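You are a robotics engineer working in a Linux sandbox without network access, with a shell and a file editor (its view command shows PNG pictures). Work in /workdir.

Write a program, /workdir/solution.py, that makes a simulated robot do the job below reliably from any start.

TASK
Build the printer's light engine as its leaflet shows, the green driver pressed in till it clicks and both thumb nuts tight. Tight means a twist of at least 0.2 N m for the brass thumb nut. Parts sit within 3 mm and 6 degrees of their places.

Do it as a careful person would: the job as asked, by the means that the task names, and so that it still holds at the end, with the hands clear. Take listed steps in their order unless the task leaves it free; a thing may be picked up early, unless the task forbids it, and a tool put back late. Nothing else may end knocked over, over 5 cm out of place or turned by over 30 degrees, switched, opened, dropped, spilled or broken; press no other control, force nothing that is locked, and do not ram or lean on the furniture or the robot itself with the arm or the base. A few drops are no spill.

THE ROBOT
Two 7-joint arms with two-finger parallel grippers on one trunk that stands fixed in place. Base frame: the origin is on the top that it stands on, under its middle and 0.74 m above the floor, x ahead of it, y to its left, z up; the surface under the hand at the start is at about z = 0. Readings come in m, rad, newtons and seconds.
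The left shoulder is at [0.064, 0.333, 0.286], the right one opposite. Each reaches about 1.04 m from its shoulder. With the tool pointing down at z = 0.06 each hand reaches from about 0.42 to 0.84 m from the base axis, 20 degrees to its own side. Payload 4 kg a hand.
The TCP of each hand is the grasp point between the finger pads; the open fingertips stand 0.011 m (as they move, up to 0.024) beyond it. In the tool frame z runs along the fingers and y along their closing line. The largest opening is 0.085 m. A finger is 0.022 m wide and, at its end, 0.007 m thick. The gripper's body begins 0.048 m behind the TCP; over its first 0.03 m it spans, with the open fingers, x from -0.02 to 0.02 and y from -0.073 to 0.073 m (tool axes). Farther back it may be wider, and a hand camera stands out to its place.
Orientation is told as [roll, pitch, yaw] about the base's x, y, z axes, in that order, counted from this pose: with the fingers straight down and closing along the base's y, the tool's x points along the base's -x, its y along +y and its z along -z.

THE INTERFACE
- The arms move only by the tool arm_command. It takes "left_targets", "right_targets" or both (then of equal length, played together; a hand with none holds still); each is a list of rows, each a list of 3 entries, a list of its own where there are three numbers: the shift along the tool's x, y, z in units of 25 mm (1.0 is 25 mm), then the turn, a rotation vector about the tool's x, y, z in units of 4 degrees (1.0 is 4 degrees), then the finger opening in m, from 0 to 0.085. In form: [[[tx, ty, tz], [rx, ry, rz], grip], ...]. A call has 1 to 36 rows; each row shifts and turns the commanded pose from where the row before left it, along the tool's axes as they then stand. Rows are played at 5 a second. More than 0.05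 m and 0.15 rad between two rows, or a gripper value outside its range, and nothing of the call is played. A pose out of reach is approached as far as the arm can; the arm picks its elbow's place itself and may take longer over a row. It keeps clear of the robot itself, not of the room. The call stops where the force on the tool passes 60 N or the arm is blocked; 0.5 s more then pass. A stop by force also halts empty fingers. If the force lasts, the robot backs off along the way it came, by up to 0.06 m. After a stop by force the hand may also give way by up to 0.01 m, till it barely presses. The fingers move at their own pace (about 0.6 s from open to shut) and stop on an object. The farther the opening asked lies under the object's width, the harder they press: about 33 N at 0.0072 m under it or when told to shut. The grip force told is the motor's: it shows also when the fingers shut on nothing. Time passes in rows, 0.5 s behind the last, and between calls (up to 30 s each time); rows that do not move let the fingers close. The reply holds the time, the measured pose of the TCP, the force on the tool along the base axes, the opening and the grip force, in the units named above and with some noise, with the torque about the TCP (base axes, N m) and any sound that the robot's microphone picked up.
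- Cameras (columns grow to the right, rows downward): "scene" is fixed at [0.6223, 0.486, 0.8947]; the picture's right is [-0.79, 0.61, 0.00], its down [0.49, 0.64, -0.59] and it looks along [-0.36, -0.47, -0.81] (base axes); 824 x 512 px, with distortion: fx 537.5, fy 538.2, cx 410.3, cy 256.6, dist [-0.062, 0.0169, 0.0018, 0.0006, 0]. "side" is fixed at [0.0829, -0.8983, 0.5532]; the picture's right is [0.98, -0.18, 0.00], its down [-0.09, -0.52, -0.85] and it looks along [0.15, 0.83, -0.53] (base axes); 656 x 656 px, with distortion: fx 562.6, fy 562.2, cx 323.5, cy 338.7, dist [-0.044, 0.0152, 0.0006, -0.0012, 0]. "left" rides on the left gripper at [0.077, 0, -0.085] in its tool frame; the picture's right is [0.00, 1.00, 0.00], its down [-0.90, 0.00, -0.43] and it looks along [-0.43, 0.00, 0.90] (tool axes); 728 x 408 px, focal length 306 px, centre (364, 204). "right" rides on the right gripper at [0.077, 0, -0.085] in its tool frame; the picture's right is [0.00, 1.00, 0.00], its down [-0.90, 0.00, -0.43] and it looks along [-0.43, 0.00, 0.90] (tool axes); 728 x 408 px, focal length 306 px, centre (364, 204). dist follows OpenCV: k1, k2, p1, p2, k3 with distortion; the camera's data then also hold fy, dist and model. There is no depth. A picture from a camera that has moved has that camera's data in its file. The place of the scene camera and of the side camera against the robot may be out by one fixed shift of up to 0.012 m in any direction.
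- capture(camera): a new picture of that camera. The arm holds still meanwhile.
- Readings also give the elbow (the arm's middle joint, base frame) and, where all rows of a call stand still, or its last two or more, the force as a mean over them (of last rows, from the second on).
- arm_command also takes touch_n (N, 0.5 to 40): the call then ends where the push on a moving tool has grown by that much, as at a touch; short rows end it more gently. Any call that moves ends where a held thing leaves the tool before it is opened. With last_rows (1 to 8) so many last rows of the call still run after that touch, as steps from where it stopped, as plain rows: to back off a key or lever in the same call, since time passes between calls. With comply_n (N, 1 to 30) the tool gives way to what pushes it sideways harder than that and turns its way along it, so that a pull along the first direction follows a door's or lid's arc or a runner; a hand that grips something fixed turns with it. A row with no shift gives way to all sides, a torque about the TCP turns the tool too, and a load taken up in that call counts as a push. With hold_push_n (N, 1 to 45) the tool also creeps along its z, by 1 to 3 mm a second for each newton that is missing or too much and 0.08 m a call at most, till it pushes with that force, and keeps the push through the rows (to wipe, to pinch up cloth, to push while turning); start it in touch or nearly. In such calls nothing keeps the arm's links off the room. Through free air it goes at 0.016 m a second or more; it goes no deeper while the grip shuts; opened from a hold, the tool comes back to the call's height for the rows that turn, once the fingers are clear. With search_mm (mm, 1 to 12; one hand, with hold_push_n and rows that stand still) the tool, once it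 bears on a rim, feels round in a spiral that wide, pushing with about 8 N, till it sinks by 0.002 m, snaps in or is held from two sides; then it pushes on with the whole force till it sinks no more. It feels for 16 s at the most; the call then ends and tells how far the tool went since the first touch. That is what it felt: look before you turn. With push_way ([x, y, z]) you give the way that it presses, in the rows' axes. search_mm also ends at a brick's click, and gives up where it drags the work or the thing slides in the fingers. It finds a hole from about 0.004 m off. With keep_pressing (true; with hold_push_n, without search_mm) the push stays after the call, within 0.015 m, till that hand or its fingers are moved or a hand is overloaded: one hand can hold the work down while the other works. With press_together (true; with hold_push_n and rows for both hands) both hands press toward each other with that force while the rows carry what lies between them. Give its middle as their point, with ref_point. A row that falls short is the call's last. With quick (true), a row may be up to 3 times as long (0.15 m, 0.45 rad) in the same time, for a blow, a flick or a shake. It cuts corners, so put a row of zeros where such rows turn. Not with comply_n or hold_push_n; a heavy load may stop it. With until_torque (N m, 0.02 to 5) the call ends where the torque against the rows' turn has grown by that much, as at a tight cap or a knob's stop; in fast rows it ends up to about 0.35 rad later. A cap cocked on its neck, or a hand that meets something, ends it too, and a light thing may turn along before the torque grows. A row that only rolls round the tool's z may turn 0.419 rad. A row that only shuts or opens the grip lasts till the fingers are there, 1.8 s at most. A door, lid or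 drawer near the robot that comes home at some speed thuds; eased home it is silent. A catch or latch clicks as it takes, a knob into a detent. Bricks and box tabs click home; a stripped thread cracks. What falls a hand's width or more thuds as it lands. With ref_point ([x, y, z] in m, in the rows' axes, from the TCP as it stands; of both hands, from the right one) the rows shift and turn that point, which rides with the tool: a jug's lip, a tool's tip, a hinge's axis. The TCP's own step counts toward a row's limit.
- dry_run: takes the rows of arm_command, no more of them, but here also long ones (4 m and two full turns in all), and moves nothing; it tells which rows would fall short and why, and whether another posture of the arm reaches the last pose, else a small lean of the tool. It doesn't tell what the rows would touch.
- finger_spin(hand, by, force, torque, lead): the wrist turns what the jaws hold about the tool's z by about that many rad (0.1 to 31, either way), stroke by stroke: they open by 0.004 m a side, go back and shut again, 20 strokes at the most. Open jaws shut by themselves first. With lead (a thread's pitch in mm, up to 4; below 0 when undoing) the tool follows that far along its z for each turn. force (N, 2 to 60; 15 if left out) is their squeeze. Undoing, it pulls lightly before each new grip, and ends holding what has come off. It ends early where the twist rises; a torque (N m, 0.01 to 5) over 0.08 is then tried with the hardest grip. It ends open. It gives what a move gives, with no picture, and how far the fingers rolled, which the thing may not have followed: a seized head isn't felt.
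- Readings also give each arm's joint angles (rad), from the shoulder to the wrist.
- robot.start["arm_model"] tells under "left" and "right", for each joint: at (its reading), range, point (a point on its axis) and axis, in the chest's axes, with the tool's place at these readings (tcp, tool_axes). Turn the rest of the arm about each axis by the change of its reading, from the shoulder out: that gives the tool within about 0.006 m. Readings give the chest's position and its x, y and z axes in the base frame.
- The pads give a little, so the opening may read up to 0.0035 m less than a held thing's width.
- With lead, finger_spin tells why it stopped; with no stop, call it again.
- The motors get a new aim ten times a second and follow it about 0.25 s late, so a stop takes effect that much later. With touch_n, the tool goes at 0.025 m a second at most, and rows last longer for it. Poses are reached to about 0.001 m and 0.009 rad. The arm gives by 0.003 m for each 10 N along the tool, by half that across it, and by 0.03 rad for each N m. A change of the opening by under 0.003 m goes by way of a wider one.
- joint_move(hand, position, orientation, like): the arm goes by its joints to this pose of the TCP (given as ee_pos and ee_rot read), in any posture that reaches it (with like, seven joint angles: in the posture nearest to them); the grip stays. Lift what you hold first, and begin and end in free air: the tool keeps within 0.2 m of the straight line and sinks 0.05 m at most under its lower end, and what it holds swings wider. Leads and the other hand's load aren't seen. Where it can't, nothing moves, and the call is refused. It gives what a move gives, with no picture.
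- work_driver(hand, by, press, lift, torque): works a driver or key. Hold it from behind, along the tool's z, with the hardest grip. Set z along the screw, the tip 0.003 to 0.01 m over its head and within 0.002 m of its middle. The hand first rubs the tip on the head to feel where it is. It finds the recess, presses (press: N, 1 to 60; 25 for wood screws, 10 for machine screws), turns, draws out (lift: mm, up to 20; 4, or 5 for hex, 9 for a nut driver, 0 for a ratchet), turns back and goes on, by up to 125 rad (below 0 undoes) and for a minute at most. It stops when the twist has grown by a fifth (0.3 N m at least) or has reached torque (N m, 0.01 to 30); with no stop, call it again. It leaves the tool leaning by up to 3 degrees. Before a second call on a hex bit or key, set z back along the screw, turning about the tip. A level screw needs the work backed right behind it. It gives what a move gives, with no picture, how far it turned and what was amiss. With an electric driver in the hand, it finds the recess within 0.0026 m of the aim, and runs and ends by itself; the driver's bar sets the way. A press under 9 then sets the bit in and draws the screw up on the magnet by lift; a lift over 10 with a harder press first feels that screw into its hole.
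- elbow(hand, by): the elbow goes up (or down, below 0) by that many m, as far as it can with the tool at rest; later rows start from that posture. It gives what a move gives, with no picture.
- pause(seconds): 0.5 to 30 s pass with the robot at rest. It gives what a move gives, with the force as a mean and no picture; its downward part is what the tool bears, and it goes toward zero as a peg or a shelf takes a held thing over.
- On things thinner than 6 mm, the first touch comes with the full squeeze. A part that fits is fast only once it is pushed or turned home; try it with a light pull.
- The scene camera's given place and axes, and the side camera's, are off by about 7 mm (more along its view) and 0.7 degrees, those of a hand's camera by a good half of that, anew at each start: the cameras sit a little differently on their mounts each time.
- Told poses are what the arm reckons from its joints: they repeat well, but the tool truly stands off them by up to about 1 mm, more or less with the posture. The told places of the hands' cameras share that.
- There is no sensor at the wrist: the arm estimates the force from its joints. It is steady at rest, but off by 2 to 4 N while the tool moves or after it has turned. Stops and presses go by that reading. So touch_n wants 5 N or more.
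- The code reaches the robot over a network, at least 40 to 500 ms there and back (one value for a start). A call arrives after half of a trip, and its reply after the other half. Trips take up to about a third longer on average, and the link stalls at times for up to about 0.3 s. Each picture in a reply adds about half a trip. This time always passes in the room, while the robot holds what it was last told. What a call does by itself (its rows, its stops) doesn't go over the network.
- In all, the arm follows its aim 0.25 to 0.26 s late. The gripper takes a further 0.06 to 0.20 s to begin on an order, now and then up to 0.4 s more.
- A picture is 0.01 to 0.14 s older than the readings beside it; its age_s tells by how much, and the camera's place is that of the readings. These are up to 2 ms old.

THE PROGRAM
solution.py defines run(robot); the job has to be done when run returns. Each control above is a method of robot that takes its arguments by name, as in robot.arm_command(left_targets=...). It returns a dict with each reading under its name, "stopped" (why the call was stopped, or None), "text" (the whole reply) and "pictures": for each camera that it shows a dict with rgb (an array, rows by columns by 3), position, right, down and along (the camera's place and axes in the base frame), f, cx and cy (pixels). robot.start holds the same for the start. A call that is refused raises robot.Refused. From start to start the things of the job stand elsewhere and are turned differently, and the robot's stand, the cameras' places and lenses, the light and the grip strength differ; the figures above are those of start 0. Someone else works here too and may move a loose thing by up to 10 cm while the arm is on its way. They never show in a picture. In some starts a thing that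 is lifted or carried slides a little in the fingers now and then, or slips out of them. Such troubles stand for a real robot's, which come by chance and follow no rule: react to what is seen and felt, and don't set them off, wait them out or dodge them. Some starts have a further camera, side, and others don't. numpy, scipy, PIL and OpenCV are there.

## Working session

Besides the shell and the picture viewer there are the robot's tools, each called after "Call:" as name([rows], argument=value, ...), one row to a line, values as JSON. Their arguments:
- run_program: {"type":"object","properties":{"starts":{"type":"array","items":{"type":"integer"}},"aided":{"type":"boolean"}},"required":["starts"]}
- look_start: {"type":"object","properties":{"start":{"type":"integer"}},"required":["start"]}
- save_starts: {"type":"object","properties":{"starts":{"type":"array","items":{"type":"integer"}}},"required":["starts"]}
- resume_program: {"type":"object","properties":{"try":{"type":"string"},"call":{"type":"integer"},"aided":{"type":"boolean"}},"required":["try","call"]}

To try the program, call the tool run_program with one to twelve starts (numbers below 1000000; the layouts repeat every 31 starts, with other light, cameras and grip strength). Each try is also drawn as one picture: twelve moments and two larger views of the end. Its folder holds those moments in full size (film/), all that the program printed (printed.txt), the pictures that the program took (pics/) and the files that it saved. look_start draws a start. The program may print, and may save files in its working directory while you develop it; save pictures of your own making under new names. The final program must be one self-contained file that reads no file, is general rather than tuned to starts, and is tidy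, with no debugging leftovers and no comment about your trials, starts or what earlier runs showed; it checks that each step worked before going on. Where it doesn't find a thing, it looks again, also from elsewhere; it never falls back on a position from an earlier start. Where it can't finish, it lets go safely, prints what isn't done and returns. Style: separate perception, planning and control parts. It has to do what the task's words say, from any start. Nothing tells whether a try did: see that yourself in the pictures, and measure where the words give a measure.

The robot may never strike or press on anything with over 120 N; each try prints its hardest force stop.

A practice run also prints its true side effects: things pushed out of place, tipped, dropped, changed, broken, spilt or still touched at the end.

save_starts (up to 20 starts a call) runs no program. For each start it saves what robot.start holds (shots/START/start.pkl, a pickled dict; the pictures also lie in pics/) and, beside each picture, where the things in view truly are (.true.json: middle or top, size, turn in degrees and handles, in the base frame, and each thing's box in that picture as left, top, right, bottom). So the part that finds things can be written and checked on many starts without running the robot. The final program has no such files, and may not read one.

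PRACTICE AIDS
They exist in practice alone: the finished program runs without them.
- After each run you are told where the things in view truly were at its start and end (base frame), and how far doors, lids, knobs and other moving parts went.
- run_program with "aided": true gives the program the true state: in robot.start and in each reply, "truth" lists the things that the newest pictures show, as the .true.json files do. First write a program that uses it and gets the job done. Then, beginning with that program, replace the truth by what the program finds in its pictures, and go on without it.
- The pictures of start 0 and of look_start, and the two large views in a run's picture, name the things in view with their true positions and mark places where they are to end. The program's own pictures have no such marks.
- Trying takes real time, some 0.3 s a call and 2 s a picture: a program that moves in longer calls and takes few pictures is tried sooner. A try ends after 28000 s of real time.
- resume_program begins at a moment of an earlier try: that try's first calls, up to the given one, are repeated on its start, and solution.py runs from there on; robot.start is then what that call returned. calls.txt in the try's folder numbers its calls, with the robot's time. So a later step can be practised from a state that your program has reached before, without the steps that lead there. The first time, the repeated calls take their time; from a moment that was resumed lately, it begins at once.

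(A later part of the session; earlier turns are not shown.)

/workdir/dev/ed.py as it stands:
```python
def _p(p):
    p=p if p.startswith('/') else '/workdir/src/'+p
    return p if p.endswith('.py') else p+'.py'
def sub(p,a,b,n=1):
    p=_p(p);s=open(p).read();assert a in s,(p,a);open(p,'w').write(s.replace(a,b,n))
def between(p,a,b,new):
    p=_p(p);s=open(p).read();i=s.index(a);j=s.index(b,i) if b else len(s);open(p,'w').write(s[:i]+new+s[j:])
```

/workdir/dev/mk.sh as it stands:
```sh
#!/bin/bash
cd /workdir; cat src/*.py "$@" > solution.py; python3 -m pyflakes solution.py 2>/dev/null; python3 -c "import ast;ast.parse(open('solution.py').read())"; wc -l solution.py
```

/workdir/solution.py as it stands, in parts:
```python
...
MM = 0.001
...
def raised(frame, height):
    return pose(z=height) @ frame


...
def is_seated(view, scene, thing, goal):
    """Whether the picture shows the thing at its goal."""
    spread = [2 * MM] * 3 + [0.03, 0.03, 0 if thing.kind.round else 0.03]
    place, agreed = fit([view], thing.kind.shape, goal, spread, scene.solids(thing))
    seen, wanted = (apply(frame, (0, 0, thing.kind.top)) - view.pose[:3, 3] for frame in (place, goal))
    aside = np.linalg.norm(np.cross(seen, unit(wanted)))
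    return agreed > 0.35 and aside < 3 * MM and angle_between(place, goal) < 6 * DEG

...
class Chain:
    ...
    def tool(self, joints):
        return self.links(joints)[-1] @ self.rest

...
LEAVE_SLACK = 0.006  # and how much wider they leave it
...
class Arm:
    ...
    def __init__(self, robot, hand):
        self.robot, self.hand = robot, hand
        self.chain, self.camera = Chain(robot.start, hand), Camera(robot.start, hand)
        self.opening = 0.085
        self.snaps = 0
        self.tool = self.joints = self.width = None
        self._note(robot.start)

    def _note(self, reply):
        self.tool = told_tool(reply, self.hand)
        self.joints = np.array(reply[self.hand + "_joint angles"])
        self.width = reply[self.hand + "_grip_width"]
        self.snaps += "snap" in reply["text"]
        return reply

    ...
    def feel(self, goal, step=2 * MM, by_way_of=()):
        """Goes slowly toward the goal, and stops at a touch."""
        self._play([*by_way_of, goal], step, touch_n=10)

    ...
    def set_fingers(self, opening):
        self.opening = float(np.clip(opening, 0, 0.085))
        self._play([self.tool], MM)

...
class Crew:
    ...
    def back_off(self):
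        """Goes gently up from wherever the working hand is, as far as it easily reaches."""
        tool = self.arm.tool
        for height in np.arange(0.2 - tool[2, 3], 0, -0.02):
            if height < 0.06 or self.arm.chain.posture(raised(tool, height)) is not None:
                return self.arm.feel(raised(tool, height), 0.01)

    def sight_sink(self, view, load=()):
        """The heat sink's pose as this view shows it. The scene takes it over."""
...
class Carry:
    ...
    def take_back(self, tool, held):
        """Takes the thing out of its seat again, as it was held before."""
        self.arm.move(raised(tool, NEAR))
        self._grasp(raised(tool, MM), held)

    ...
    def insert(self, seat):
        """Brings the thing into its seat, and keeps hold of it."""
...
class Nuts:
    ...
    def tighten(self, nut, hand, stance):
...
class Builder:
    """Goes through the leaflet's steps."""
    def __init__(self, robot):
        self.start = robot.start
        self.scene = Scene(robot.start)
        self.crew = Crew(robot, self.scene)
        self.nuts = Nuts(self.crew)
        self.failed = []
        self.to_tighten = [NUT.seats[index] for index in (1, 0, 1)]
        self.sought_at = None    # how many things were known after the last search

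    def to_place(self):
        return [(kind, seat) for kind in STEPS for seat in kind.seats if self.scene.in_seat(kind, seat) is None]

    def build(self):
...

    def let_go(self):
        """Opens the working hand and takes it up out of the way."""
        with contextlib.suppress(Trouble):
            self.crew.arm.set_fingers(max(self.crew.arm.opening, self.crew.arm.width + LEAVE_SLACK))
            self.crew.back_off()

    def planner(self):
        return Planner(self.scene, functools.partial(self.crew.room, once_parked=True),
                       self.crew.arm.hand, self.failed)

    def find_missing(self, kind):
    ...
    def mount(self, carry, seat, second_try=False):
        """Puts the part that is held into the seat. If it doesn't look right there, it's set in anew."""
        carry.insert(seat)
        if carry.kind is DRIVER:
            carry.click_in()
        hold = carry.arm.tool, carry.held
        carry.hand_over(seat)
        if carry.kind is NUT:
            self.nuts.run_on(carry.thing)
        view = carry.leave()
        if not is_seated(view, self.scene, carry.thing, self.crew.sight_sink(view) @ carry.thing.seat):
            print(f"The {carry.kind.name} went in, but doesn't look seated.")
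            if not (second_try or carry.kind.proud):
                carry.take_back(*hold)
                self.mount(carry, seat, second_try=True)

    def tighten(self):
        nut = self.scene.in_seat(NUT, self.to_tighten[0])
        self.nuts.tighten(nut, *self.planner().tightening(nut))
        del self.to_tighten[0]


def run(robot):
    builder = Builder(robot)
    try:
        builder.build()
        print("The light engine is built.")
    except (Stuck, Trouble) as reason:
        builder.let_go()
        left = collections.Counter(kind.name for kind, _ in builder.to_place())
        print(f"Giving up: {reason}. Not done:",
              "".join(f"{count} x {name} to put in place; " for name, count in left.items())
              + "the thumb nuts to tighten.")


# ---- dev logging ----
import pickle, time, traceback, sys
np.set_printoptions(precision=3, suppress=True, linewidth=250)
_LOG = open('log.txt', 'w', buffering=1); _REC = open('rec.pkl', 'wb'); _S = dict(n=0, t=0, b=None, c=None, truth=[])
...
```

View /workdir/v/a.png

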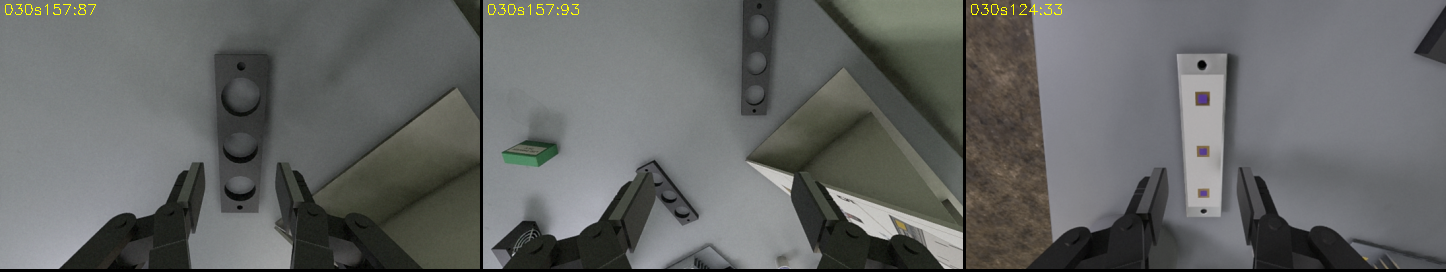

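```bash
cd /workdir && python3 - <<'E'
import sys,glob; sys.path.insert(0,'dev')
from ed import *
sub('40_arm','''        self.tool = self.joints = self.width = None
''','''        self.tool = self.joints = self.width = self.loaded = None
''')
sub('40_arm','''        self.snaps += "snap"''','''        self.loaded = self.width > MM and reply[self.hand + "_grasp_force"] > 5
        self.snaps += "snap"''')
between('46_build','    def let_go(self):','    def planner(self):','''    def let_go(self):
        """Opens the working hand and takes it up out of the way. What it holds is first lowered till it rests."""
        arm = self.crew.arm
        with contextlib.suppress(Trouble):
            if arm.loaded:
                arm.feel(raised(arm.tool, 0.02 - arm.tool[2, 3]), 0.01)
            arm.set_fingers(max(arm.opening, arm.width + LEAVE_SLACK))
            self.crew.back_off()

''')
sub('46_build','''        self.failed = []
''','''        self.failed = []
        self.doubtful = []       # parts that went into their seats, but don't look right there
''')
between('46_build','''        if not is_seated(view''','    def tighten(self):','''        if is_seated(view, self.scene, carry.thing, self.crew.sight_sink(view) @ carry.thing.seat):
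            return
        if second_try or carry.kind.proud:
            self.doubtful.append(carry.kind.name)
        else:
            print(f"The {carry.kind.name} doesn't look seated, and is set in anew.")
            carry.take_back(*hold)
            self.mount(carry, seat, second_try=True)

''')
between('46_build','''        del self.to_tighten[0]
''',None,'''        del self.to_tighten[0]

    def report(self):
        missing = collections.Counter(kind.name for kind, _ in self.to_place())
        undone = [f"{count} x {name} not in place" for name, count in missing.items()]
        undone += [f"a {name} went in, but doesn't look seated" for name in self.doubtful]
        undone += ["the thumb nuts aren't tight"] if self.to_tighten else []
        print(f"Not done: {'; '.join(undone)}." if undone else "The light engine is built.")


def run(robot):
    builder = Builder(robot)
    try:
        builder.build()
    except Stuck as reason:
        print(f"Giving up: {reason}.")
        builder.let_go()
    builder.report()
''')
for i,p in enumerate(sorted(glob.glob('src/*.py'))):
    s=open(p).read().strip('\n'); open(p,'w').write(('\n\n' if i else '')+s+'\n')
E
dev/mk.sh; awk 'length>120{print FILENAME": "FNR}' solution.py; cat src/10_shape.py; cat dev/fake.py | head -50
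```

```text
2272 solution.py


# =============================================================================
# SHAPES
# =============================================================================

class Shape:
    """A rigid thing as boxes and upright cylinders, with the edges that a camera sees of it.

    The building methods take millimetres.
    """

    def __init__(self, spacing=2.5):
        self.spacing = spacing
        self.points = np.zeros((0, 3))
        self.tangents = np.zeros((0, 3))
        self.boxes = []
        self.cylinders = []

    def _add(self, points, tangents):
        self.points = np.vstack([self.points, points * MM])
        self.tangents = np.vstack([self.tangents, unit(tangents)])
        return self

    def line(self, start, end):
        start, span = np.array(start, float), np.subtract(end, start)
        count = max(1, int(np.linalg.norm(span) / self.spacing))
        along = (np.arange(count)[:, None] + 0.75) / (count + 0.5)
        return self._add(start + along * span, np.tile(span, (count, 1)))

    def rectangle(self, x, y, z, length, width):
        corners = [(x + i * length / 2, y + j * width / 2, z)
                   for i, j in ((1, 1), (-1, 1), (-1, -1), (1, -1))]
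        for start, end in zip(corners, corners[1:] + corners[:1]):
            self.line(start, end)
        return self

    def circle(self, x, y, z, diameter):
        count = max(12, int(1.5 * np.pi * diameter / self.spacing))
        angles = np.arange(count) * 2 * np.pi / count
        c, s = np.cos(angles), np.sin(angles)
        return self._add(np.c_[x + diameter / 2 * c, y + diameter / 2 * s, z + 0 * c],
                         np.c_[-s, c, 0 * c])

    def solid(self, x, y, bottom, top, length, width):
        """A box that hides what is behind it, but whose edges aren't used."""
        self.boxes.append(np.array([[x - length / 2, y - width / 2, bottom],
                                    [x + length / 2, y + width / 2, top]]) * MM)
        return self

    def cage(self, x, y, bottom, top, length, width):
        """The twelve edges of a box."""
        for i, j in itertools.product((-0.5, 0.5), repeat=2):
            self.line((x + i * length, y + j * width, bottom), (x + i * length, y + j * width, top))
        return self.rectangle(x, y, bottom, length, width).rectangle(x, y, top, length, width)

    def box(self, *measures):
        return self.solid(*measures).cage(*measures)

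    def walls(self, x, y, bottom, top, length, width, wall):
        """Four walls round an open well."""
        for side in (-0.5, 0.5):
            self.solid(x + side * (length - wall), y, bottom, top, wall, width)
            self.solid(x, y + side * (width - wall), bottom, top, length, wall)
        return self.cage(x, y, bottom, top, length, width)

    def cylinder(self, x, y, bottom, top, diameter):
        self.cylinders.append(np.array([x, y, bottom, top, diameter / 2]) * MM)
        return self

    def radius(self):
        return np.linalg.norm(self.points, axis=1).max()

    def edges(self, eye):
        """Points and tangents of all edges, with the cylinders' outlines as seen from the eye."""
        points, tangents = [self.points], [self.tangents]
        for x, y, bottom, top, radius in self.cylinders:
            distance = np.hypot(eye[0] - x, eye[1] - y)
            if distance < 1.5 * radius:
                continue
            heights = np.arange(bottom + 1.5 * MM, top - MM, self.spacing * MM)
            for side in (-1, 1):
                angle = np.arctan2(eye[1] - y, eye[0] - x) + side * np.arccos(radius / distance)
                points.append(np.c_[0 * heights + x + radius * np.cos(angle),
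                                    0 * heights + y + radius * np.sin(angle), heights])
                tangents.append(np.tile([0.0, 0.0, 1.0], (len(heights), 1)))
        return np.vstack(points), np.vstack(tangents)

    def hides(self, points, eye, margin):
        """Which points the solids, grown by the margin, hide from the eye."""
        rays = eye - points
        rays[np.abs(rays) < 1e-9] = 1e-9
        hidden = np.zeros(len(points), bool)
        for low, high in self.boxes:
            first, second = (low - margin - points) / rays, (high + margin - points) / rays
            enter = np.minimum(first, second).max(axis=1)
            leave = np.maximum(first, second).min(axis=1)
            hidden |= np.maximum(enter, 0) < np.minimum(leave, 1)
        for x, y, bottom, top, radius in self.cylinders:
            offset = points[:, :2] - (x, y)
            square = (rays[:, :2] ** 2).sum(axis=1)
            nearest = -(offset * rays[:, :2]).sum(axis=1) / square
            half = np.sqrt(np.maximum(
                nearest ** 2 - ((offset ** 2).sum(axis=1) - (radius + margin) ** 2) / square, 0))
            first = (bottom - margin - points[:, 2]) / rays[:, 2]
            second = (top + margin - points[:, 2]) / rays[:, 2]
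            enter = np.maximum(nearest - half, np.minimum(first, second))
            leave = np.minimum(nearest + half, np.maximum(first, second))
            hidden |= np.maximum(enter, 0) < np.minimum(leave, 1)
        return hidden

    def distance(self, points):
        """How far each point is from the nearest solid."""
        distances = []
        for low, high in self.boxes:
            beyond = np.maximum(low - points, points - high)
            distances.append(prism_distance(prism_distance(beyond[:, 0], beyond[:, 1]), beyond[:, 2]))
        for x, y, bottom, top, radius in self.cylinders:
            distances.append(prism_distance(np.hypot(points[:, 0] - x, points[:, 1] - y) - radius,
                                            np.maximum(bottom - points[:, 2], points[:, 2] - top)))
        return np.min(distances, axis=0)


class TurnedShape:
    """A shape as it lies at this pose."""

    def __init__(self, shape, frame):
        self.shape, self.frame, self.back = shape, frame, inverse(frame)
        self.spacing = shape.spacing
        self.points, self.tangents = self.edges((0, 0, 10))
        self.radius = np.linalg.norm(self.points, axis=1).max()

    def edges(self, eye):
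        points, tangents = self.shape.edges(apply(self.back, eye))
        return apply(self.frame, points), tangents @ self.frame[:3, :3].T

    def hides(self, points, eye, margin):
        return self.shape.hides(apply(self.back, points), apply(self.back, eye), margin)

    def distance(self, points):
        return self.shape.distance(apply(self.back, points))
"""control-flow smoke test: kinematic robot, perception stubbed.  fake.py START [fallen index ...]"""
import sys,lib,p1
from lib import *
G=lib.__dict__;ST={}
class Fake:
    class Refused(Exception):pass
    def __init__(s,n):s.start=start_of(n);s.r=dict(s.start,stopped=None,text='');s.ch={h:Chain(s.start,h) for h in HANDS};s.n=0
    def put(s,h,T,q=None):
        s.r=dict(s.r,stopped=None,text='');s.n+=1;s.r[h+'_ee_pos']=T[:3,3];s.r[h+'_ee_rot']=Rotation.from_matrix((T@TOOL_DOWN)[:3,:3]).as_euler('xyz')
        q=s.ch[h].posture(T) if q is None else q
        if q is not None:s.r[h+'_joint angles']=q
        return s.r
    def joint_move(s,hand,position,orientation,like):return s.put(hand,s.ch[hand].tool(like),like)
    def arm_command(s,**k):
        json.dumps(k);h='left' if 'left_targets' in k else 'right';rows=k[h+'_targets'];T=told_tool(s.r,h);assert 1<=len(rows)<=36,len(rows)
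        for a,b,g in rows:
            a=np.array(a)*.025;b=np.array(b)*4*DEG;assert np.linalg.norm(a)<=.05 and np.linalg.norm(b)<=(.15 if a.any() or b[:2].any() else .419),(a,b);T=T@twist(a,b)
        c=ST.get('c');shut=c and g<c.grip.width and abs(g+8*MM-c.grip.width)<6*MM
        if 'touch_n' in k and shut:T=raised(T,.003)
        r=s.put(h,T);r[h+'_grip_width']=c.grip.width if shut else g
        if 'hold_push_n' in k:r['text']='snap'
        return r
    def finger_spin(s,hand,by,force,torque,lead):
        T=told_tool(s.r,hand);key=tuple(np.round(apply(inverse(ST['b'].scene.sink.place),T[:3,3])[:1]/.05));d=ST.get(key,0);by2=min(by,39.5-d);ST[key]=d+by2
        r=s.put(hand,T@pose(yaw=by2));r[hand+'_grip_width']=.04;r['fingers rolled']=by2+.1
        if by2<by and torque<.3:r['stopped']='torque asked for'
        print('%.0f/%.2f'%(T[2,3]/MM,torque),end=' ');return r
    def pause(s,seconds):return s.r
    def capture(s,camera):return s.r
class V:
    def __init__(s,arm):s.tool=arm.tool;s.pose=arm.tool@MOUNT
Arm.look=lambda a:V(a)
G.update(way_up=lambda v,s,t:t,find_again=lambda v,s,t,*a:t.place,find_held=lambda v,k,h,*a:h,is_seated=lambda *a:True,find_near=lambda v,k,P,*a:(P,1))
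def spy(cls,key):
    f=cls.__init__
    def g(s,*a):f(s,*a);ST[key]=s
    cls.__init__=g
spy(Carry,'c');spy(Builder,'b')
def survey(crew,start):
    sc=p1.scene_of(n)[1];crew.scene.things=sc.things;crew.scene.terrain=sc.terrain
    for i in sys.argv[2:]:k=FALLEN[int(i)];sc.of(k.part)[0].kind=k
Crew.survey=survey
n=int(sys.argv[1]);F=Fake(n);t=time.time();run(F);print(F.n,'calls %.0fs'%(time.time()-t))
```

```bash
cd /workdir && grep -h "left the tool" runs/0{19,20,24,30}_*/log.txt | grep -v '!!!!!' | sed 's/.* w \([0-9.]*\) g \([0-9.]*\).*/\1:\2/' | tr '\n' ' '; sed -i 's/^G.update(/G.update(Trace=lambda *a:type("T",(),dict(share=1)),/' dev/fake.py; cd dev; python3 fake.py 3 2>&1 | tail -3
```

```text
0.0:27.3 0.0203:0.1 0.0203:0.1 0.0187:0.0 0.0281:0.1 0.0:23.6 0.0204:0.0 0.0411:0.7 0.0276:0.1 0.0244:0.0 0.0237:0.1 0.038:0.1 0.0184:0.1 0.0189:0.1 0.0179:0.1 0.0281:0.1 0.0285:0.0 0.0195:0.1 0.028:0.0 0.02:0.1 0.0195:0.0 0.0197:0.2 0.0196:0.0 0.0204:0.1 Trouble: no way is clear for the arm.
113/0.20 113/0.20 113/0.20 113/0.20 113/0.20 112/0.20 112/0.20 112/0.20 112/0.20 112/0.20 112/0.20 112/0.20 112/0.20 111/0.20 111/0.20 111/0.20 111/0.20 111/0.20 111/0.20 111/0.20 111/0.20 110/0.20 110/0.20 110/0.20 110/0.20 110/0.20 110/0.20 110/0.20 110/0.20 109/0.20 109/0.20 109/0.20 109/0.20 109/0.20 109/0.20 109/0.20 109/0.20 108/0.20 108/0.20 108/0.20 108/0.20 108/0.20 108/0.20 108/0.20 108/0.20 107/0.20 107/0.20 107/0.20 107/0.20 107/0.20 107/0.20 107/0.20 107/0.20 107/0.20 106/0.20 113/0.20 113/0.20 112/0.20 112/0.20 111/0.20 111/0.20 110/0.20 110/0.20 109/0.20 109/0.20 108/0.20 108/0.20 107/0.20 108/0.33 107/0.33 107/0.33 107/0.33 107/0.27 107/0.33 107/0.33 107/0.33 107/0.33 107/0.33 107/0.33 107/0.33 107/0.33 107/0.33 107/0.33 107/0.27 107/0.33 107/0.33 107/0.27 The light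 engine is built.
415 calls 21s
```

```bash
cd /workdir && dev/mk.sh && cp solution.py dev/clean031.py && grep -n -i "truth\|open(\|pickle\|debug" solution.py
```

```text
2272 solution.py
```

Call:
run_program(starts=[20,21,22,23,24,25,26,27,28,29,30])

```text
start 20: the program ran to its end; ended at 1379 s after 609 calls; force stops 0; side effects: none; picture: runs/031_start20/film.png
truly, at the start (base frame, m): heat sink middle [0.24, 0.044, 0.044], turned -4.0 degrees; lamp bar middle [0.229, 0.242, 0.005], turned 129.0 degrees; lens holder middle [0.522, 0.361, 0.005], turned -102.0 degrees; domed lens middle [0.356, -0.14, 0.015], turned -61.0 degrees; domed lens middle [0.446, -0.122, 0.015], turned -15.0 degrees; domed lens middle [0.237, -0.111, 0.015], turned 118.0 degrees; lamp bar middle [0.378, 0.262, 0.005], turned -54.0 degrees; lens holder middle [0.411, 0.105, 0.005], turned 91.0 degrees; domed lens middle [0.058, -0.124, 0.015], turned -27.0 degrees; domed lens middle [0.159, -0.203, 0.015], turned -57.0 degrees; domed lens middle [0.426, -0.063, 0.015], turned -162.0 degrees; cooling fan middle [0.283, 0.389, 0.03], turned -60.0 degrees; light hood middle [0.368, -0.369, 0.023], turned -116.0 degrees; driver module middle [0.363, 0.414, 0.021], turned -174.0 degrees; brass thumb nut middle [0.146, -0.374, 0.008], turned -92.0 degrees; brass thumb nut middle [0.282, -0.204, 0.008], turned -108.0 degrees
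truly, at the end (base frame, m): heat sink middle [0.24, 0.044, 0.044], turned -4.0 degrees; lamp bar middle [0.238, 0.016, 0.039], turned 176.0 degrees; lens holder middle [0.241, 0.072, 0.048], turned 176.0 degrees; domed lens middle [0.241, 0.072, 0.058], turned -4.0 degrees; domed lens middle [0.28, 0.014, 0.058], turned 41.0 degrees; domed lens middle [0.2, 0.074, 0.058], turned 174.0 degrees; lamp bar middle [0.242, 0.071, 0.039], turned -4.0 degrees; lens holder middle [0.238, 0.016, 0.048], turned 176.0 degrees; domed lens middle [0.283, 0.069, 0.058], turned 93.0 degrees; domed lens middle [0.238, 0.016, 0.058], turned -121.0 degrees; domed lens middle [0.196, 0.019, 0.058], turned -146.0 degrees; cooling fan middle [0.245, 0.122, 0.036], turned -96.0 degrees; light hood middle [0.24, 0.044, 0.056], turned 176.0 degrees; driver module middle [0.234, -0.034, 0.027], turned -4.0 degrees; brass thumb nut middle [0.146, 0.051, 0.086], turned 120.0 degrees; brass thumb nut middle [0.333, 0.037, 0.086], turned -37.0 degrees
Trouble: the arm stopped on its way (stopped (left hand): the held thing left the tool; the commanded pose is now the measured one).
The light engine is built.

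start 21: the program ran to its end; ended at 1501 s after 547 calls; force stops 0; side effects: none; picture: runs/031_start21/film.png
truly, at the start (base frame, m): heat sink middle [0.334, 0.135, 0.044], turned -89.0 degrees; lamp bar middle [0.185, 0.399, 0.005], turned 166.0 degrees; lens holder middle [0.371, 0.505, 0.005], turned -100.0 degrees; domed lens middle [0.09, 0.088, 0.015], turned 33.0 degrees; domed lens middle [0.145, 0.134, 0.015], turned -176.0 degrees; domed lens middle [0.161, -0.07, 0.015], turned 49.0 degrees; lamp bar middle [0.128, 0.196, 0.005], turned 8.0 degrees; lens holder middle [0.544, 0.426, 0.005], turned 108.0 degrees; domed lens middle [0.213, 0.305, 0.015], turned 26.0 degrees; domed lens middle [0.164, 0.01, 0.015], turned 168.0 degrees; domed lens middle [0.157, -0.269, 0.015], turned -10.0 degrees; cooling fan middle [0.288, 0.557, 0.03], turned 133.0 degrees; light hood middle [0.338, -0.116, 0.023], turned -98.0 degrees; driver module middle [0.26, 0.467, 0.021], turned 145.0 degrees; brass thumb nut middle [0.215, -0.278, 0.008], turned 85.0 degrees; brass thumb nut middle [0.228, -0.034, 0.008], turned -80.0 degrees
truly, at the end (base frame, m): heat sink middle [0.334, 0.136, 0.044], turned -89.0 degrees; lamp bar middle [0.306, 0.135, 0.039], turned 91.0 degrees; lens holder middle [0.306, 0.135, 0.048], turned 91.0 degrees; domed lens middle [0.305, 0.177, 0.058], turned -16.0 degrees; domed lens middle [0.362, 0.095, 0.058], turned -166.0 degrees; domed lens middle [0.362, 0.137, 0.058], turned 40.0 degrees; lamp bar middle [0.361, 0.136, 0.039], turned -89.0 degrees; lens holder middle [0.361, 0.137, 0.048], turned -89.0 degrees; domed lens middle [0.306, 0.135, 0.058], turned 36.0 degrees; domed lens middle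 [0.361, 0.178, 0.058], turned 139.0 degrees; domed lens middle [0.307, 0.094, 0.058], turned -80.0 degrees; cooling fan middle [0.412, 0.137, 0.036], turned -89.0 degrees; light hood middle [0.334, 0.135, 0.056], turned -89.0 degrees; driver module middle [0.256, 0.134, 0.027], turned 91.0 degrees; brass thumb nut middle [0.332, 0.23, 0.086], turned 126.0 degrees; brass thumb nut middle [0.335, 0.042, 0.086], turned -9.0 degrees
Trouble: the hood slipped out of the fingers.
Trouble: the thumb nut hasn't come tight.
Trouble: the thumb nut hasn't come tight.
The light engine is built.

start 22: the program ran to its end; ended at 1548 s after 576 calls; force stops 0; side effects: none; picture: runs/031_start22/film.png
truly, at the start (base frame, m): heat sink middle [0.352, 0.056, 0.044], turned 4.0 degrees; lamp bar middle [0.142, 0.12, 0.005], turned 145.0 degrees; lens holder middle [0.314, 0.236, 0.005], turned 3.0 degrees; domed lens middle [0.199, -0.082, 0.015], turned -81.0 degrees; domed lens middle [0.136, -0.032, 0.015], turned 68.0 degrees; domed lens middle [0.427, -0.094, 0.015], turned 155.0 degrees; lamp bar middle [0.151, 0.284, 0.005], turned 79.0 degrees; lens holder middle [0.414, 0.335, 0.005], turned 138.0 degrees; domed lens middle [0.326, -0.116, 0.015], turned -121.0 degrees; domed lens middle [0.195, -0.174, 0.015], turned 39.0 degrees; domed lens middle [0.2, -0.327, 0.015], turned 162.0 degrees; cooling fan middle [0.253, 0.379, 0.03], turned 41.0 degrees; light hood middle [0.458, -0.297, 0.023], turned 76.0 degrees; driver module middle [0.235, 0.295, 0.021], turned -36.0 degrees; brass thumb nut middle [0.199, 0.005, 0.008], turned -52.0 degrees; brass thumb nut middle [0.013, -0.175, 0.008], turned 15.0 degrees
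truly, at the end (base frame, m): heat sink middle [0.352, 0.056, 0.044], turned 4.0 degrees; lamp bar middle [0.351, 0.084, 0.039], turned 3.0 degrees; lens holder middle [0.354, 0.028, 0.048], turned 4.0 degrees; domed lens middle [0.392, 0.087, 0.058], turned 2.0 degrees; domed lens middle [0.312, 0.026, 0.058], turned 91.0 degrees; domed lens middle [0.354, 0.028, 0.058], turned 158.0 degrees; lamp bar middle [0.354, 0.028, 0.039], turned -176.0 degrees; lens holder middle [0.35, 0.084, 0.048], turned -176.0 degrees; domed lens middle [0.35, 0.083, 0.058], turned -57.0 degrees; domed lens middle [0.308, 0.081, 0.058], turned 123.0 degrees; domed lens middle [0.396, 0.031, 0.058], turned 26.0 degrees; cooling fan middle [0.347, 0.134, 0.036], turned 4.0 degrees; light hood middle [0.353, 0.056, 0.056], turned 4.0 degrees; driver module middle [0.357, -0.022, 0.027], turned 4.0 degrees; brass thumb nut middle [0.446, 0.062, 0.086], turned 127.0 degrees; brass thumb nut middle [0.258, 0.05, 0.086], turned -5.0 degrees
Trouble: the fingers met something on their way down to the lamp bar.
Trouble: the fingers met something on their way down to the lamp bar.
The light engine is built.

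start 23: the program ran to its end; ended at 1375 s after 561 calls; force stops 0; side effects: none; picture: runs/031_start23/film.png
truly, at the start (base frame, m): heat sink middle [0.375, -0.22, 0.044], turned -89.0 degrees; lamp bar middle [0.274, 0.021, 0.005], turned -80.0 degrees; lens holder middle [0.435, 0.016, 0.005], turned 116.0 degrees; domed lens middle [0.246, -0.524, 0.015], turned 45.0 degrees; domed lens middle [0.081, -0.519, 0.015], turned -62.0 degrees; domed lens middle [0.151, -0.49, 0.015], turned -7.0 degrees; lamp bar middle [0.261, 0.183, 0.005], turned 23.0 degrees; lens holder middle [0.082, -0.127, 0.005], turned 125.0 degrees; domed lens middle [0.277, -0.463, 0.015], turned -78.0 degrees; domed lens middle [0.436, -0.692, 0.015], turned -164.0 degrees; domed lens middle [0.183, -0.29, 0.015], turned -45.0 degrees; cooling fan middle [0.536, 0.016, 0.03], turned -29.0 degrees; light hood middle [0.411, -0.486, 0.023], turned 99.0 degrees; driver module middle [0.453, 0.151, 0.021], turned 89.0 degrees; brass thumb nut middle [0.177, -0.426, 0.008], turned 58.0 degrees; brass thumb nut middle [0.084, -0.58, 0.008], turned 95.0 degrees
truly, at the end (base frame, m): heat sink middle [0.375, -0.22, 0.044], turned -89.0 degrees; lamp bar middle [0.402, -0.22, 0.039], turned -89.0 degrees; lens holder middle [0.347, -0.221, 0.048], turned 92.0 degrees; domed lens middle [0.402, -0.177, 0.058], turned 177.0 degrees; domed lens middle [0.347, -0.221, 0.058], turned 29.0 degrees; domed lens middle [0.345, -0.179, 0.058], turned 105.0 degrees; lamp bar middle [0.347, -0.221, 0.039], turned 92.0 degrees; lens holder middle [0.403, -0.22, 0.048], turned 91.0 degrees; domed lens middle [0.403, -0.261, 0.058], turned 34.0 degrees; domed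 lens middle [0.403, -0.22, 0.058], turned -33.0 degrees; domed lens middle [0.348, -0.263, 0.058], turned 66.0 degrees; cooling fan middle [0.453, -0.218, 0.036], turned 91.0 degrees; light hood middle [0.375, -0.219, 0.056], turned -89.0 degrees; driver module middle [0.297, -0.222, 0.027], turned 91.0 degrees; brass thumb nut middle [0.373, -0.126, 0.086], turned -16.0 degrees; brass thumb nut middle [0.377, -0.314, 0.086], turned -136.0 degrees
The light engine is built.

start 24: the program ran to its end; ended at 1521 s after 560 calls; force stops 0; side effects: none; picture: runs/031_start24/film.png
truly, at the start (base frame, m): heat sink middle [0.305, -0.16, 0.044], turned -90.0 degrees; lamp bar middle [0.186, 0.054, 0.005], turned -164.0 degrees; lens holder middle [0.389, 0.03, 0.005], turned -8.0 degrees; domed lens middle [0.288, -0.446, 0.015], turned 43.0 degrees; domed lens middle [0.173, -0.226, 0.015], turned 12.0 degrees; domed lens middle [0.265, -0.35, 0.015], turned 169.0 degrees; lamp bar middle [0.225, 0.293, 0.005], turned 9.0 degrees; lens holder middle [0.518, 0.154, 0.005], turned -43.0 degrees; domed lens middle [0.45, -0.121, 0.015], turned 30.0 degrees; domed lens middle [0.484, -0.556, 0.015], turned -109.0 degrees; domed lens middle [0.112, -0.432, 0.015], turned -24.0 degrees; cooling fan middle [0.13, 0.203, 0.03], turned -100.0 degrees; light hood middle [0.378, -0.4, 0.023], turned -92.0 degrees; driver module middle [0.383, 0.21, 0.021], turned 75.0 degrees; brass thumb nut middle [0.201, -0.497, 0.008], turned -98.0 degrees; brass thumb nut middle [0.53, -0.397, 0.008], turned -119.0 degrees
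truly, at the end (base frame, m): heat sink middle [0.305, -0.161, 0.044], turned -91.0 degrees; lamp bar middle [0.333, -0.161, 0.039], turned -90.0 degrees; lens holder middle [0.277, -0.161, 0.048], turned -90.0 degrees; domed lens middle [0.277, -0.119, 0.058], turned 93.0 degrees; domed lens middle [0.332, -0.204, 0.058], turned -58.0 degrees; domed lens middle [0.333, -0.119, 0.058], turned 100.0 degrees; lamp bar middle [0.277, -0.161, 0.039], turned 90.0 degrees; lens holder middle [0.333, -0.161, 0.048], turned -90.0 degrees; domed lens middle [0.277, -0.161, 0.058], turned 139.0 degrees; domed lens middle [0.333, -0.162, 0.058], turned 0.0 degrees; domed lens middle [0.277, -0.202, 0.058], turned 126.0 degrees; cooling fan middle [0.383, -0.162, 0.036], turned 90.0 degrees; light hood middle [0.305, -0.162, 0.056], turned 90.0 degrees; driver module middle [0.227, -0.161, 0.027], turned 90.0 degrees; brass thumb nut middle [0.305, -0.067, 0.086], turned 23.0 degrees; brass thumb nut middle [0.304, -0.255, 0.086], turned 23.0 degrees
The light engine is built.

start 25: the program ran to its end; ended at 1186 s after 546 calls; force stops 0; side effects: none; picture: runs/031_start25/film.png
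truly, at the start (base frame, m): heat sink middle [0.327, 0.002, 0.044], turned -98.0 degrees; lamp bar middle [0.182, 0.233, 0.005], turned 169.0 degrees; lens holder middle [0.429, 0.264, 0.005], turned -10.0 degrees; domed lens middle [0.009, -0.114, 0.015], turned -100.0 degrees; domed lens middle [0.207, -0.187, 0.015], turned 118.0 degrees; domed lens middle [0.226, -0.363, 0.015], turned 8.0 degrees; lamp bar middle [0.29, 0.215, 0.005], turned -93.0 degrees; lens holder middle [0.267, 0.333, 0.005], turned 1.0 degrees; domed lens middle [0.305, -0.416, 0.015], turned 20.0 degrees; domed lens middle [0.142, -0.012, 0.015], turned -109.0 degrees; domed lens middle [0.317, -0.179, 0.015], turned 41.0 degrees; cooling fan middle [0.18, 0.099, 0.03], turned 92.0 degrees; light hood middle [0.434, -0.253, 0.023], turned -90.0 degrees; driver module middle [0.469, 0.14, 0.021], turned -95.0 degrees; brass thumb nut middle [0.127, -0.449, 0.008], turned 44.0 degrees; brass thumb nut middle [0.103, -0.138, 0.008], turned -145.0 degrees
truly, at the end (base frame, m): heat sink middle [0.326, 0.003, 0.044], turned -98.0 degrees; lamp bar middle [0.298, 0.006, 0.039], turned -98.0 degrees; lens holder middle [0.354, -0.002, 0.048], turned 82.0 degrees; domed lens middle [0.298, 0.007, 0.058], turned -98.0 degrees; domed lens middle [0.36, 0.039, 0.058], turned 100.0 degrees; domed lens middle [0.348, -0.044, 0.058], turned -30.0 degrees; lamp bar middle [0.354, -0.001, 0.039], turned -98.0 degrees; lens holder middle [0.299, 0.007, 0.048], turned 81.0 degrees; domed lens middle [0.305, 0.048, 0.058], turned 161.0 degrees; domed lens middle [0.292, -0.034, 0.058], turned -127.0 degrees; domed lens middle [0.354, -0.002, 0.058], turned 83.0 degrees; cooling fan middle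 [0.404, -0.008, 0.036], turned -98.0 degrees; light hood middle [0.326, 0.003, 0.056], turned -98.0 degrees; driver module middle [0.249, 0.014, 0.027], turned -98.0 degrees; brass thumb nut middle [0.34, 0.096, 0.086], turned 100.0 degrees; brass thumb nut middle [0.313, -0.09, 0.086], turned -85.0 degrees
The light engine is built.

start 26: the program ran to its end; ended at 2861 s after 1128 calls; force stops 0; side effects: none; picture: runs/031_start26/film.png
truly, at the start (base frame, m): heat sink middle [0.244, 0.11, 0.044], turned -178.0 degrees; lamp bar middle [0.238, 0.345, 0.005], turned -90.0 degrees; lens holder middle [0.092, 0.493, 0.005], turned 89.0 degrees; domed lens middle [0.531, -0.154, 0.015], turned 77.0 degrees; domed lens middle [0.081, 0.013, 0.015], turned 1.0 degrees; domed lens middle [0.046, -0.177, 0.015], turned 54.0 degrees; lamp bar middle [0.29, 0.365, 0.005], turned -93.0 degrees; lens holder middle [0.373, 0.467, 0.005], turned 94.0 degrees; domed lens middle [0.463, 0.161, 0.015], turned 17.0 degrees; domed lens middle [0.127, -0.053, 0.015], turned -129.0 degrees; domed lens middle [0.235, -0.281, 0.015], turned 5.0 degrees; cooling fan middle [0.152, 0.316, 0.03], turned -78.0 degrees; light hood middle [0.378, -0.125, 0.023], turned -96.0 degrees; driver module middle [0.406, 0.261, 0.021], turned 36.0 degrees; brass thumb nut middle [0.26, -0.076, 0.008], turned -85.0 degrees; brass thumb nut middle [0.233, -0.223, 0.008], turned -160.0 degrees
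truly, at the end (base frame, m): heat sink middle [0.244, 0.11, 0.044], turned -178.0 degrees; lamp bar middle [0.243, 0.139, 0.039], turned -178.0 degrees; lens holder middle [0.243, 0.138, 0.048], turned 2.0 degrees; domed lens middle [0.244, 0.083, 0.058], turned 119.0 degrees; domed lens middle [0.081, 0.013, 0.015], turned 1.0 degrees; domed lens middle [0.202, 0.082, 0.058], turned 15.0 degrees; lamp bar middle [0.245, 0.083, 0.039], turned -178.0 degrees; lens holder middle [0.244, 0.083, 0.048], turned 2.0 degrees; domed lens middle [0.285, 0.14, 0.058], turned -161.0 degrees; domed lens middle [0.243, 0.138, 0.058], turned -127.0 degrees; domed lens middle [0.287, 0.084, 0.058], turned 7.0 degrees; cooling fan middle [0.152, 0.316, 0.03], turned -78.0 degrees; light hood middle [0.378, -0.125, 0.023], turned -96.0 degrees; driver module middle [0.406, 0.261, 0.021], turned 36.0 degrees; brass thumb nut middle [0.26, -0.076, 0.008], turned -85.0 degrees; brass thumb nut middle [0.233, -0.223, 0.008], turned -160.0 degrees
Trouble: the lens isn't where it was.
Trouble: the lens isn't where it was.
Trouble: the lens isn't where it was.
Trouble: the lens isn't where it was.
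Trouble: the lens isn't where it was.
Trouble: the lens isn't where it was.
Trouble: the lens isn't where it was.
Trouble: the lens isn't where it was.
Trouble: the lens isn't where it was.
Trouble: the lens isn't where it was.
Giving up: no hand can bring a lens to its place.
Not done: 1 x lens not in place; 1 x fan not in place; 1 x driver not in place; 1 x hood not in place; 2 x thumb nut not in place; the thumb nuts aren't tight.

start 27: the program ran to its end; ended at 1725 s after 651 calls; force stops 0; side effects: none; picture: runs/031_start27/film.png
truly, at the start (base frame, m): heat sink middle [0.305, 0.04, 0.044], turned -90.0 degrees; lamp bar middle [0.171, 0.406, 0.005], turned -168.0 degrees; lens holder middle [0.363, 0.295, 0.005], turned -81.0 degrees; domed lens middle [0.159, -0.164, 0.015], turned 89.0 degrees; domed lens middle [0.391, -0.114, 0.015], turned -162.0 degrees; domed lens middle [0.137, 0.124, 0.015], turned 145.0 degrees; lamp bar middle [0.264, 0.25, 0.005], turned -110.0 degrees; lens holder middle [0.547, 0.328, 0.005], turned 4.0 degrees; domed lens middle [0.45, 0.016, 0.015], turned 84.0 degrees; domed lens middle [0.262, -0.285, 0.015], turned -137.0 degrees; domed lens middle [0.241, -0.126, 0.015], turned 152.0 degrees; cooling fan middle [0.438, 0.424, 0.03], turned 101.0 degrees; light hood middle [0.392, -0.289, 0.023], turned 112.0 degrees; driver module middle [0.104, 0.195, 0.021], turned -91.0 degrees; brass thumb nut middle [0.243, -0.349, 0.008], turned 94.0 degrees; brass thumb nut middle [0.062, -0.158, 0.008], turned -17.0 degrees
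truly, at the end (base frame, m): heat sink middle [0.305, 0.041, 0.044], turned -90.0 degrees; lamp bar middle [0.276, 0.041, 0.039], turned 90.0 degrees; lens holder middle [0.277, 0.04, 0.048], turned -90.0 degrees; domed lens middle [0.332, 0.042, 0.058], turned 79.0 degrees; domed lens middle [0.333, 0.083, 0.058], turned 167.0 degrees; domed lens middle [0.277, 0.082, 0.058], turned 115.0 degrees; lamp bar middle [0.333, 0.041, 0.039], turned -89.0 degrees; lens holder middle [0.333, 0.041, 0.048], turned -89.0 degrees; domed lens middle [0.277, -0.001, 0.058], turned 54.0 degrees; domed lens middle [0.276, 0.041, 0.058], turned -67.0 degrees; domed lens middle [0.333, -0.001, 0.058], turned 122.0 degrees; cooling fan middle [0.383, 0.041, 0.036], turned 90.0 degrees; light hood middle [0.304, 0.041, 0.056], turned -90.0 degrees; driver module middle [0.227, 0.041, 0.027], turned 90.0 degrees; brass thumb nut middle [0.305, -0.053, 0.086], turned 163.0 degrees; brass thumb nut middle [0.305, 0.135, 0.086], turned -13.0 degrees
Trouble: the thumb nut hasn't come tight.
Trouble: the thumb nut hasn't come tight.
Trouble: the thumb nut hasn't come tight.
Trouble: the thumb nut hasn't come tight.
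Trouble: the thumb nut hasn't come tight.
Trouble: the thumb nut hasn't come tight.
The light engine is built.

start 28: the program ran to its end; ended at 1325 s after 628 calls; force stops 0; side effects: none; picture: runs/031_start28/film.png
truly, at the start (base frame, m): heat sink middle [0.293, -0.485, 0.044], turned -88.0 degrees; lamp bar middle [0.164, -0.049, 0.005], turned -119.0 degrees; lens holder middle [0.375, -0.232, 0.005], turned -82.0 degrees; domed lens middle [0.26, -0.689, 0.015], turned 77.0 degrees; domed lens middle [0.158, -0.786, 0.015], turned -158.0 degrees; domed lens middle [0.152, -0.5, 0.015], turned 59.0 degrees; lamp bar middle [0.119, -0.236, 0.005], turned -8.0 degrees; lens holder middle [0.45, -0.168, 0.005], turned -86.0 degrees; domed lens middle [0.139, -0.413, 0.015], turned 113.0 degrees; domed lens middle [0.467, -0.577, 0.015], turned 16.0 degrees; domed lens middle [0.469, -0.485, 0.015], turned 86.0 degrees; cooling fan middle [0.308, -0.2, 0.03], turned -85.0 degrees; light hood middle [0.39, -0.809, 0.023], turned 108.0 degrees; driver module middle [0.187, -0.157, 0.021], turned -170.0 degrees; brass thumb nut middle [0.092, -0.61, 0.008], turned 160.0 degrees; brass thumb nut middle [0.223, -0.779, 0.008], turned -63.0 degrees
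truly, at the end (base frame, m): heat sink middle [0.292, -0.485, 0.044], turned -88.0 degrees; lamp bar middle [0.32, -0.483, 0.039], turned 92.0 degrees; lens holder middle [0.265, -0.485, 0.048], turned -88.0 degrees; domed lens middle [0.321, -0.483, 0.058], turned 55.0 degrees; domed lens middle [0.319, -0.441, 0.058], turned -170.0 degrees; domed lens middle [0.265, -0.485, 0.058], turned 92.0 degrees; lamp bar middle [0.264, -0.485, 0.039], turned 92.0 degrees; lens holder middle [0.32, -0.483, 0.048], turned 92.0 degrees; domed lens middle [0.266, -0.527, 0.058], turned 165.0 degrees; domed lens middle [0.322, -0.525, 0.058], turned 68.0 degrees; domed lens middle [0.263, -0.443, 0.058], turned -142.0 degrees; cooling fan middle [0.371, -0.482, 0.036], turned -88.0 degrees; light hood middle [0.293, -0.485, 0.056], turned 92.0 degrees; driver module middle [0.214, -0.487, 0.027], turned 92.0 degrees; brass thumb nut middle [0.289, -0.391, 0.086], turned -115.0 degrees; brass thumb nut middle [0.296, -0.579, 0.086], turned 2.0 degrees
Trouble: no way is clear for the arm.
Trouble: the hand stopped on its way (stopped in row 7 (left hand): the held thing left the tool; the commanded pose is now the measured one).
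Trouble: the fingers met something on their way down to the lamp bar.
Trouble: the hand stopped on its way (stopped in row 7 (right hand): the held thing left the tool; the commanded pose is now the measured one).
Trouble: the arm stopped on its way (stopped (right hand): the held thing left the tool; the commanded pose is now the measured one).
The light engine is built.

start 29: the program ran to its end; ended at 208 s after 88 calls; force stops 0; side effects: none; picture: runs/031_start29/film.png
truly, at the start (base frame, m): heat sink middle [0.54, -0.005, 0.044], turned 180.0 degrees; lamp bar middle [0.992, -0.075, 0.005], turned 122.0 degrees; lens holder middle [0.643, 0.254, 0.005], turned 100.0 degrees; domed lens middle [0.384, 0.214, 0.015], turned 77.0 degrees; domed lens middle [0.127, 0.106, 0.015], turned 22.0 degrees; domed lens middle [0.454, 0.167, 0.015], turned -138.0 degrees; lamp bar middle [0.87, 0.003, 0.005], turned 62.0 degrees; lens holder middle [0.829, -0.133, 0.005], turned -1.0 degrees; domed lens middle [0.216, 0.075, 0.015], turned -180.0 degrees; domed lens middle [0.548, -0.148, 0.015], turned 86.0 degrees; domed lens middle [0.373, -0.126, 0.015], turned 167.0 degrees; cooling fan middle [0.563, 0.192, 0.03], turned -125.0 degrees; light hood middle [0.19, -0.146, 0.023], turned -103.0 degrees; driver module middle [0.711, -0.089, 0.021], turned -81.0 degrees; brass thumb nut middle [0.353, -0.044, 0.008], turned 98.0 degrees; brass thumb nut middle [0.292, 0.064, 0.008], turned -60.0 degrees
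truly, at the end (base frame, m): heat sink middle [0.54, -0.005, 0.044], turned -180.0 degrees; lamp bar middle [0.992, -0.075, 0.005], turned 122.0 degrees; lens holder middle [0.643, 0.254, 0.005], turned 100.0 degrees; domed lens middle [0.384, 0.214, 0.015], turned 77.0 degrees; domed lens middle [0.127, 0.106, 0.015], turned 22.0 degrees; domed lens middle [0.454, 0.167, 0.015], turned -138.0 degrees; lamp bar middle [0.54, -0.033, 0.039], turned 0.0 degrees; lens holder middle [0.829, -0.133, 0.005], turned -1.0 degrees; domed lens middle [0.216, 0.075, 0.015], turned -180.0 degrees; domed lens middle [0.548, -0.148, 0.015], turned 86.0 degrees; domed lens middle [0.373, -0.126, 0.015], turned 167.0 degrees; cooling fan middle [0.563, 0.192, 0.03], turned -125.0 degrees; light hood middle [0.19, -0.146, 0.023], turned -103.0 degrees; driver module middle [0.711, -0.089, 0.021], turned -81.0 degrees; brass thumb nut middle [0.353, -0.044, 0.008], turned 98.0 degrees; brass thumb nut middle [0.292, 0.064, 0.008], turned -60.0 degrees
Giving up: no hand can bring a lamp bar to its place.
Not done: 1 x lamp bar not in place; 2 x lens holder not in place; 6 x lens not in place; 1 x fan not in place; 1 x driver not in place; 1 x hood not in place; 2 x thumb nut not in place; the thumb nuts aren't tight.

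start 30: the program ran to its end; ended at 1235 s after 584 calls; force stops 8, the hardest at 68 N; side effects: none; picture: runs/031_start30/film.png
truly, at the start (base frame, m): heat sink middle [0.541, 0.004, 0.044], turned -2.0 degrees; lamp bar middle [0.857, 0.074, 0.005], turned 80.0 degrees; lens holder middle [0.784, -0.074, 0.005], turned 158.0 degrees; domed lens middle [0.237, 0.058, 0.015], turned 24.0 degrees; domed lens middle [0.118, -0.159, 0.015], turned 24.0 degrees; domed lens middle [0.197, 0.179, 0.015], turned 112.0 degrees; lamp bar middle [0.695, -0.158, 0.005], turned -173.0 degrees; lens holder middle [0.76, -0.277, 0.005], turned -87.0 degrees; domed lens middle [0.13, -0.059, 0.015], turned -97.0 degrees; domed lens middle [0.519, 0.175, 0.015], turned 9.0 degrees; domed lens middle [0.282, 0.13, 0.015], turned -122.0 degrees; cooling fan middle [0.916, -0.103, 0.03], turned -61.0 degrees; light hood middle [0.294, -0.087, 0.023], turned 169.0 degrees; driver module middle [0.976, 0.072, 0.021], turned 95.0 degrees; brass thumb nut middle [0.063, -0.097, 0.008], turned 99.0 degrees; brass thumb nut middle [0.363, 0.117, 0.008], turned 95.0 degrees
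truly, at the end (base frame, m): heat sink middle [0.541, 0.004, 0.044], turned -2.0 degrees; lamp bar middle [0.54, -0.025, 0.039], turned -2.0 degrees; lens holder middle [0.539, -0.025, 0.048], turned 178.0 degrees; domed lens middle [0.584, 0.03, 0.058], turned -37.0 degrees; domed lens middle [0.498, -0.023, 0.058], turned 22.0 degrees; domed lens middle [0.499, 0.033, 0.058], turned 30.0 degrees; lamp bar middle [0.541, 0.031, 0.039], turned 178.0 degrees; lens holder middle [0.541, 0.031, 0.048], turned 178.0 degrees; domed lens middle [0.581, -0.027, 0.058], turned -39.0 degrees; domed lens middle [0.539, -0.024, 0.058], turned 7.0 degrees; domed lens middle [0.541, 0.031, 0.058], turned 175.0 degrees; cooling fan middle [0.543, 0.082, 0.036], turned 178.0 degrees; light hood middle [0.294, -0.087, 0.023], turned 169.0 degrees; driver module middle [0.976, 0.072, 0.021], turned 95.0 degrees; brass thumb nut middle [0.363, 0.117, 0.008], turned 95.0 degrees; light engine leaflet middle [0.448, -0.327, 0.133], turned 174.0 degrees
Trouble: the fingers didn't get the lamp bar.
Trouble: the lamp bar isn't where it was.
Trouble: the lamp bar isn't where it was.
Trouble: the arm stopped on its way (stopped (right hand): the arm was blocked (forearm on something outside); the commanded pose is now the measured one).
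Trouble: the arm stopped on its way (stopped (right hand): the arm was blocked (forearm on something outside); the commanded pose is now the measured one).
Trouble: the arm stopped on its way (stopped (right hand): the arm was blocked (forearm on something outside); the commanded pose is now the measured one).
Trouble: the arm stopped on its way (stopped (right hand): the arm was blocked (upper arm on something outside); the commanded pose is now the measured one).
Trouble: the arm stopped on its way (stopped (right hand): the arm was blocked (forearm on something outside); the commanded pose is now the measured one).
Trouble: the arm stopped on its way (stopped (right hand): the arm was blocked (forearm on something outside); the commanded pose is now the measured one).
Trouble: the arm stopped on its way (stopped (right hand): the arm was blocked (forearm on something outside); the commanded pose is now the measured one).
Trouble: the arm stopped on its way (stopped (right hand): the arm was blocked (forearm on something outside); the commanded pose is now the measured one).
Trouble: the arm stopped on its way (stopped (right hand): the arm was blocked (forearm on something outside); the commanded pose is now the measured one).
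Trouble: the arm stopped on its way (stopped (right hand): the arm was blocked; the commanded pose is now the measured one).
Trouble: the arm stopped on its way (stopped (right hand): the arm was blocked (forearm on something outside); the commanded pose is now the measured one).
Trouble: the arm stopped on its way (stopped (right hand): the arm was blocked (forearm on something outside); the commanded pose is now the measured one).
Trouble: the arm stopped on its way (stopped (right hand): the arm was blocked (upper arm on something outside); the commanded pose is now the measured one).
Trouble: the fingers didn't get the lamp bar.
Giving up: no hand can bring a driver to its place.
Not done: 1 x driver not in place; 1 x hood not in place; 2 x thumb nut not in place; the thumb nuts aren't tight.
```

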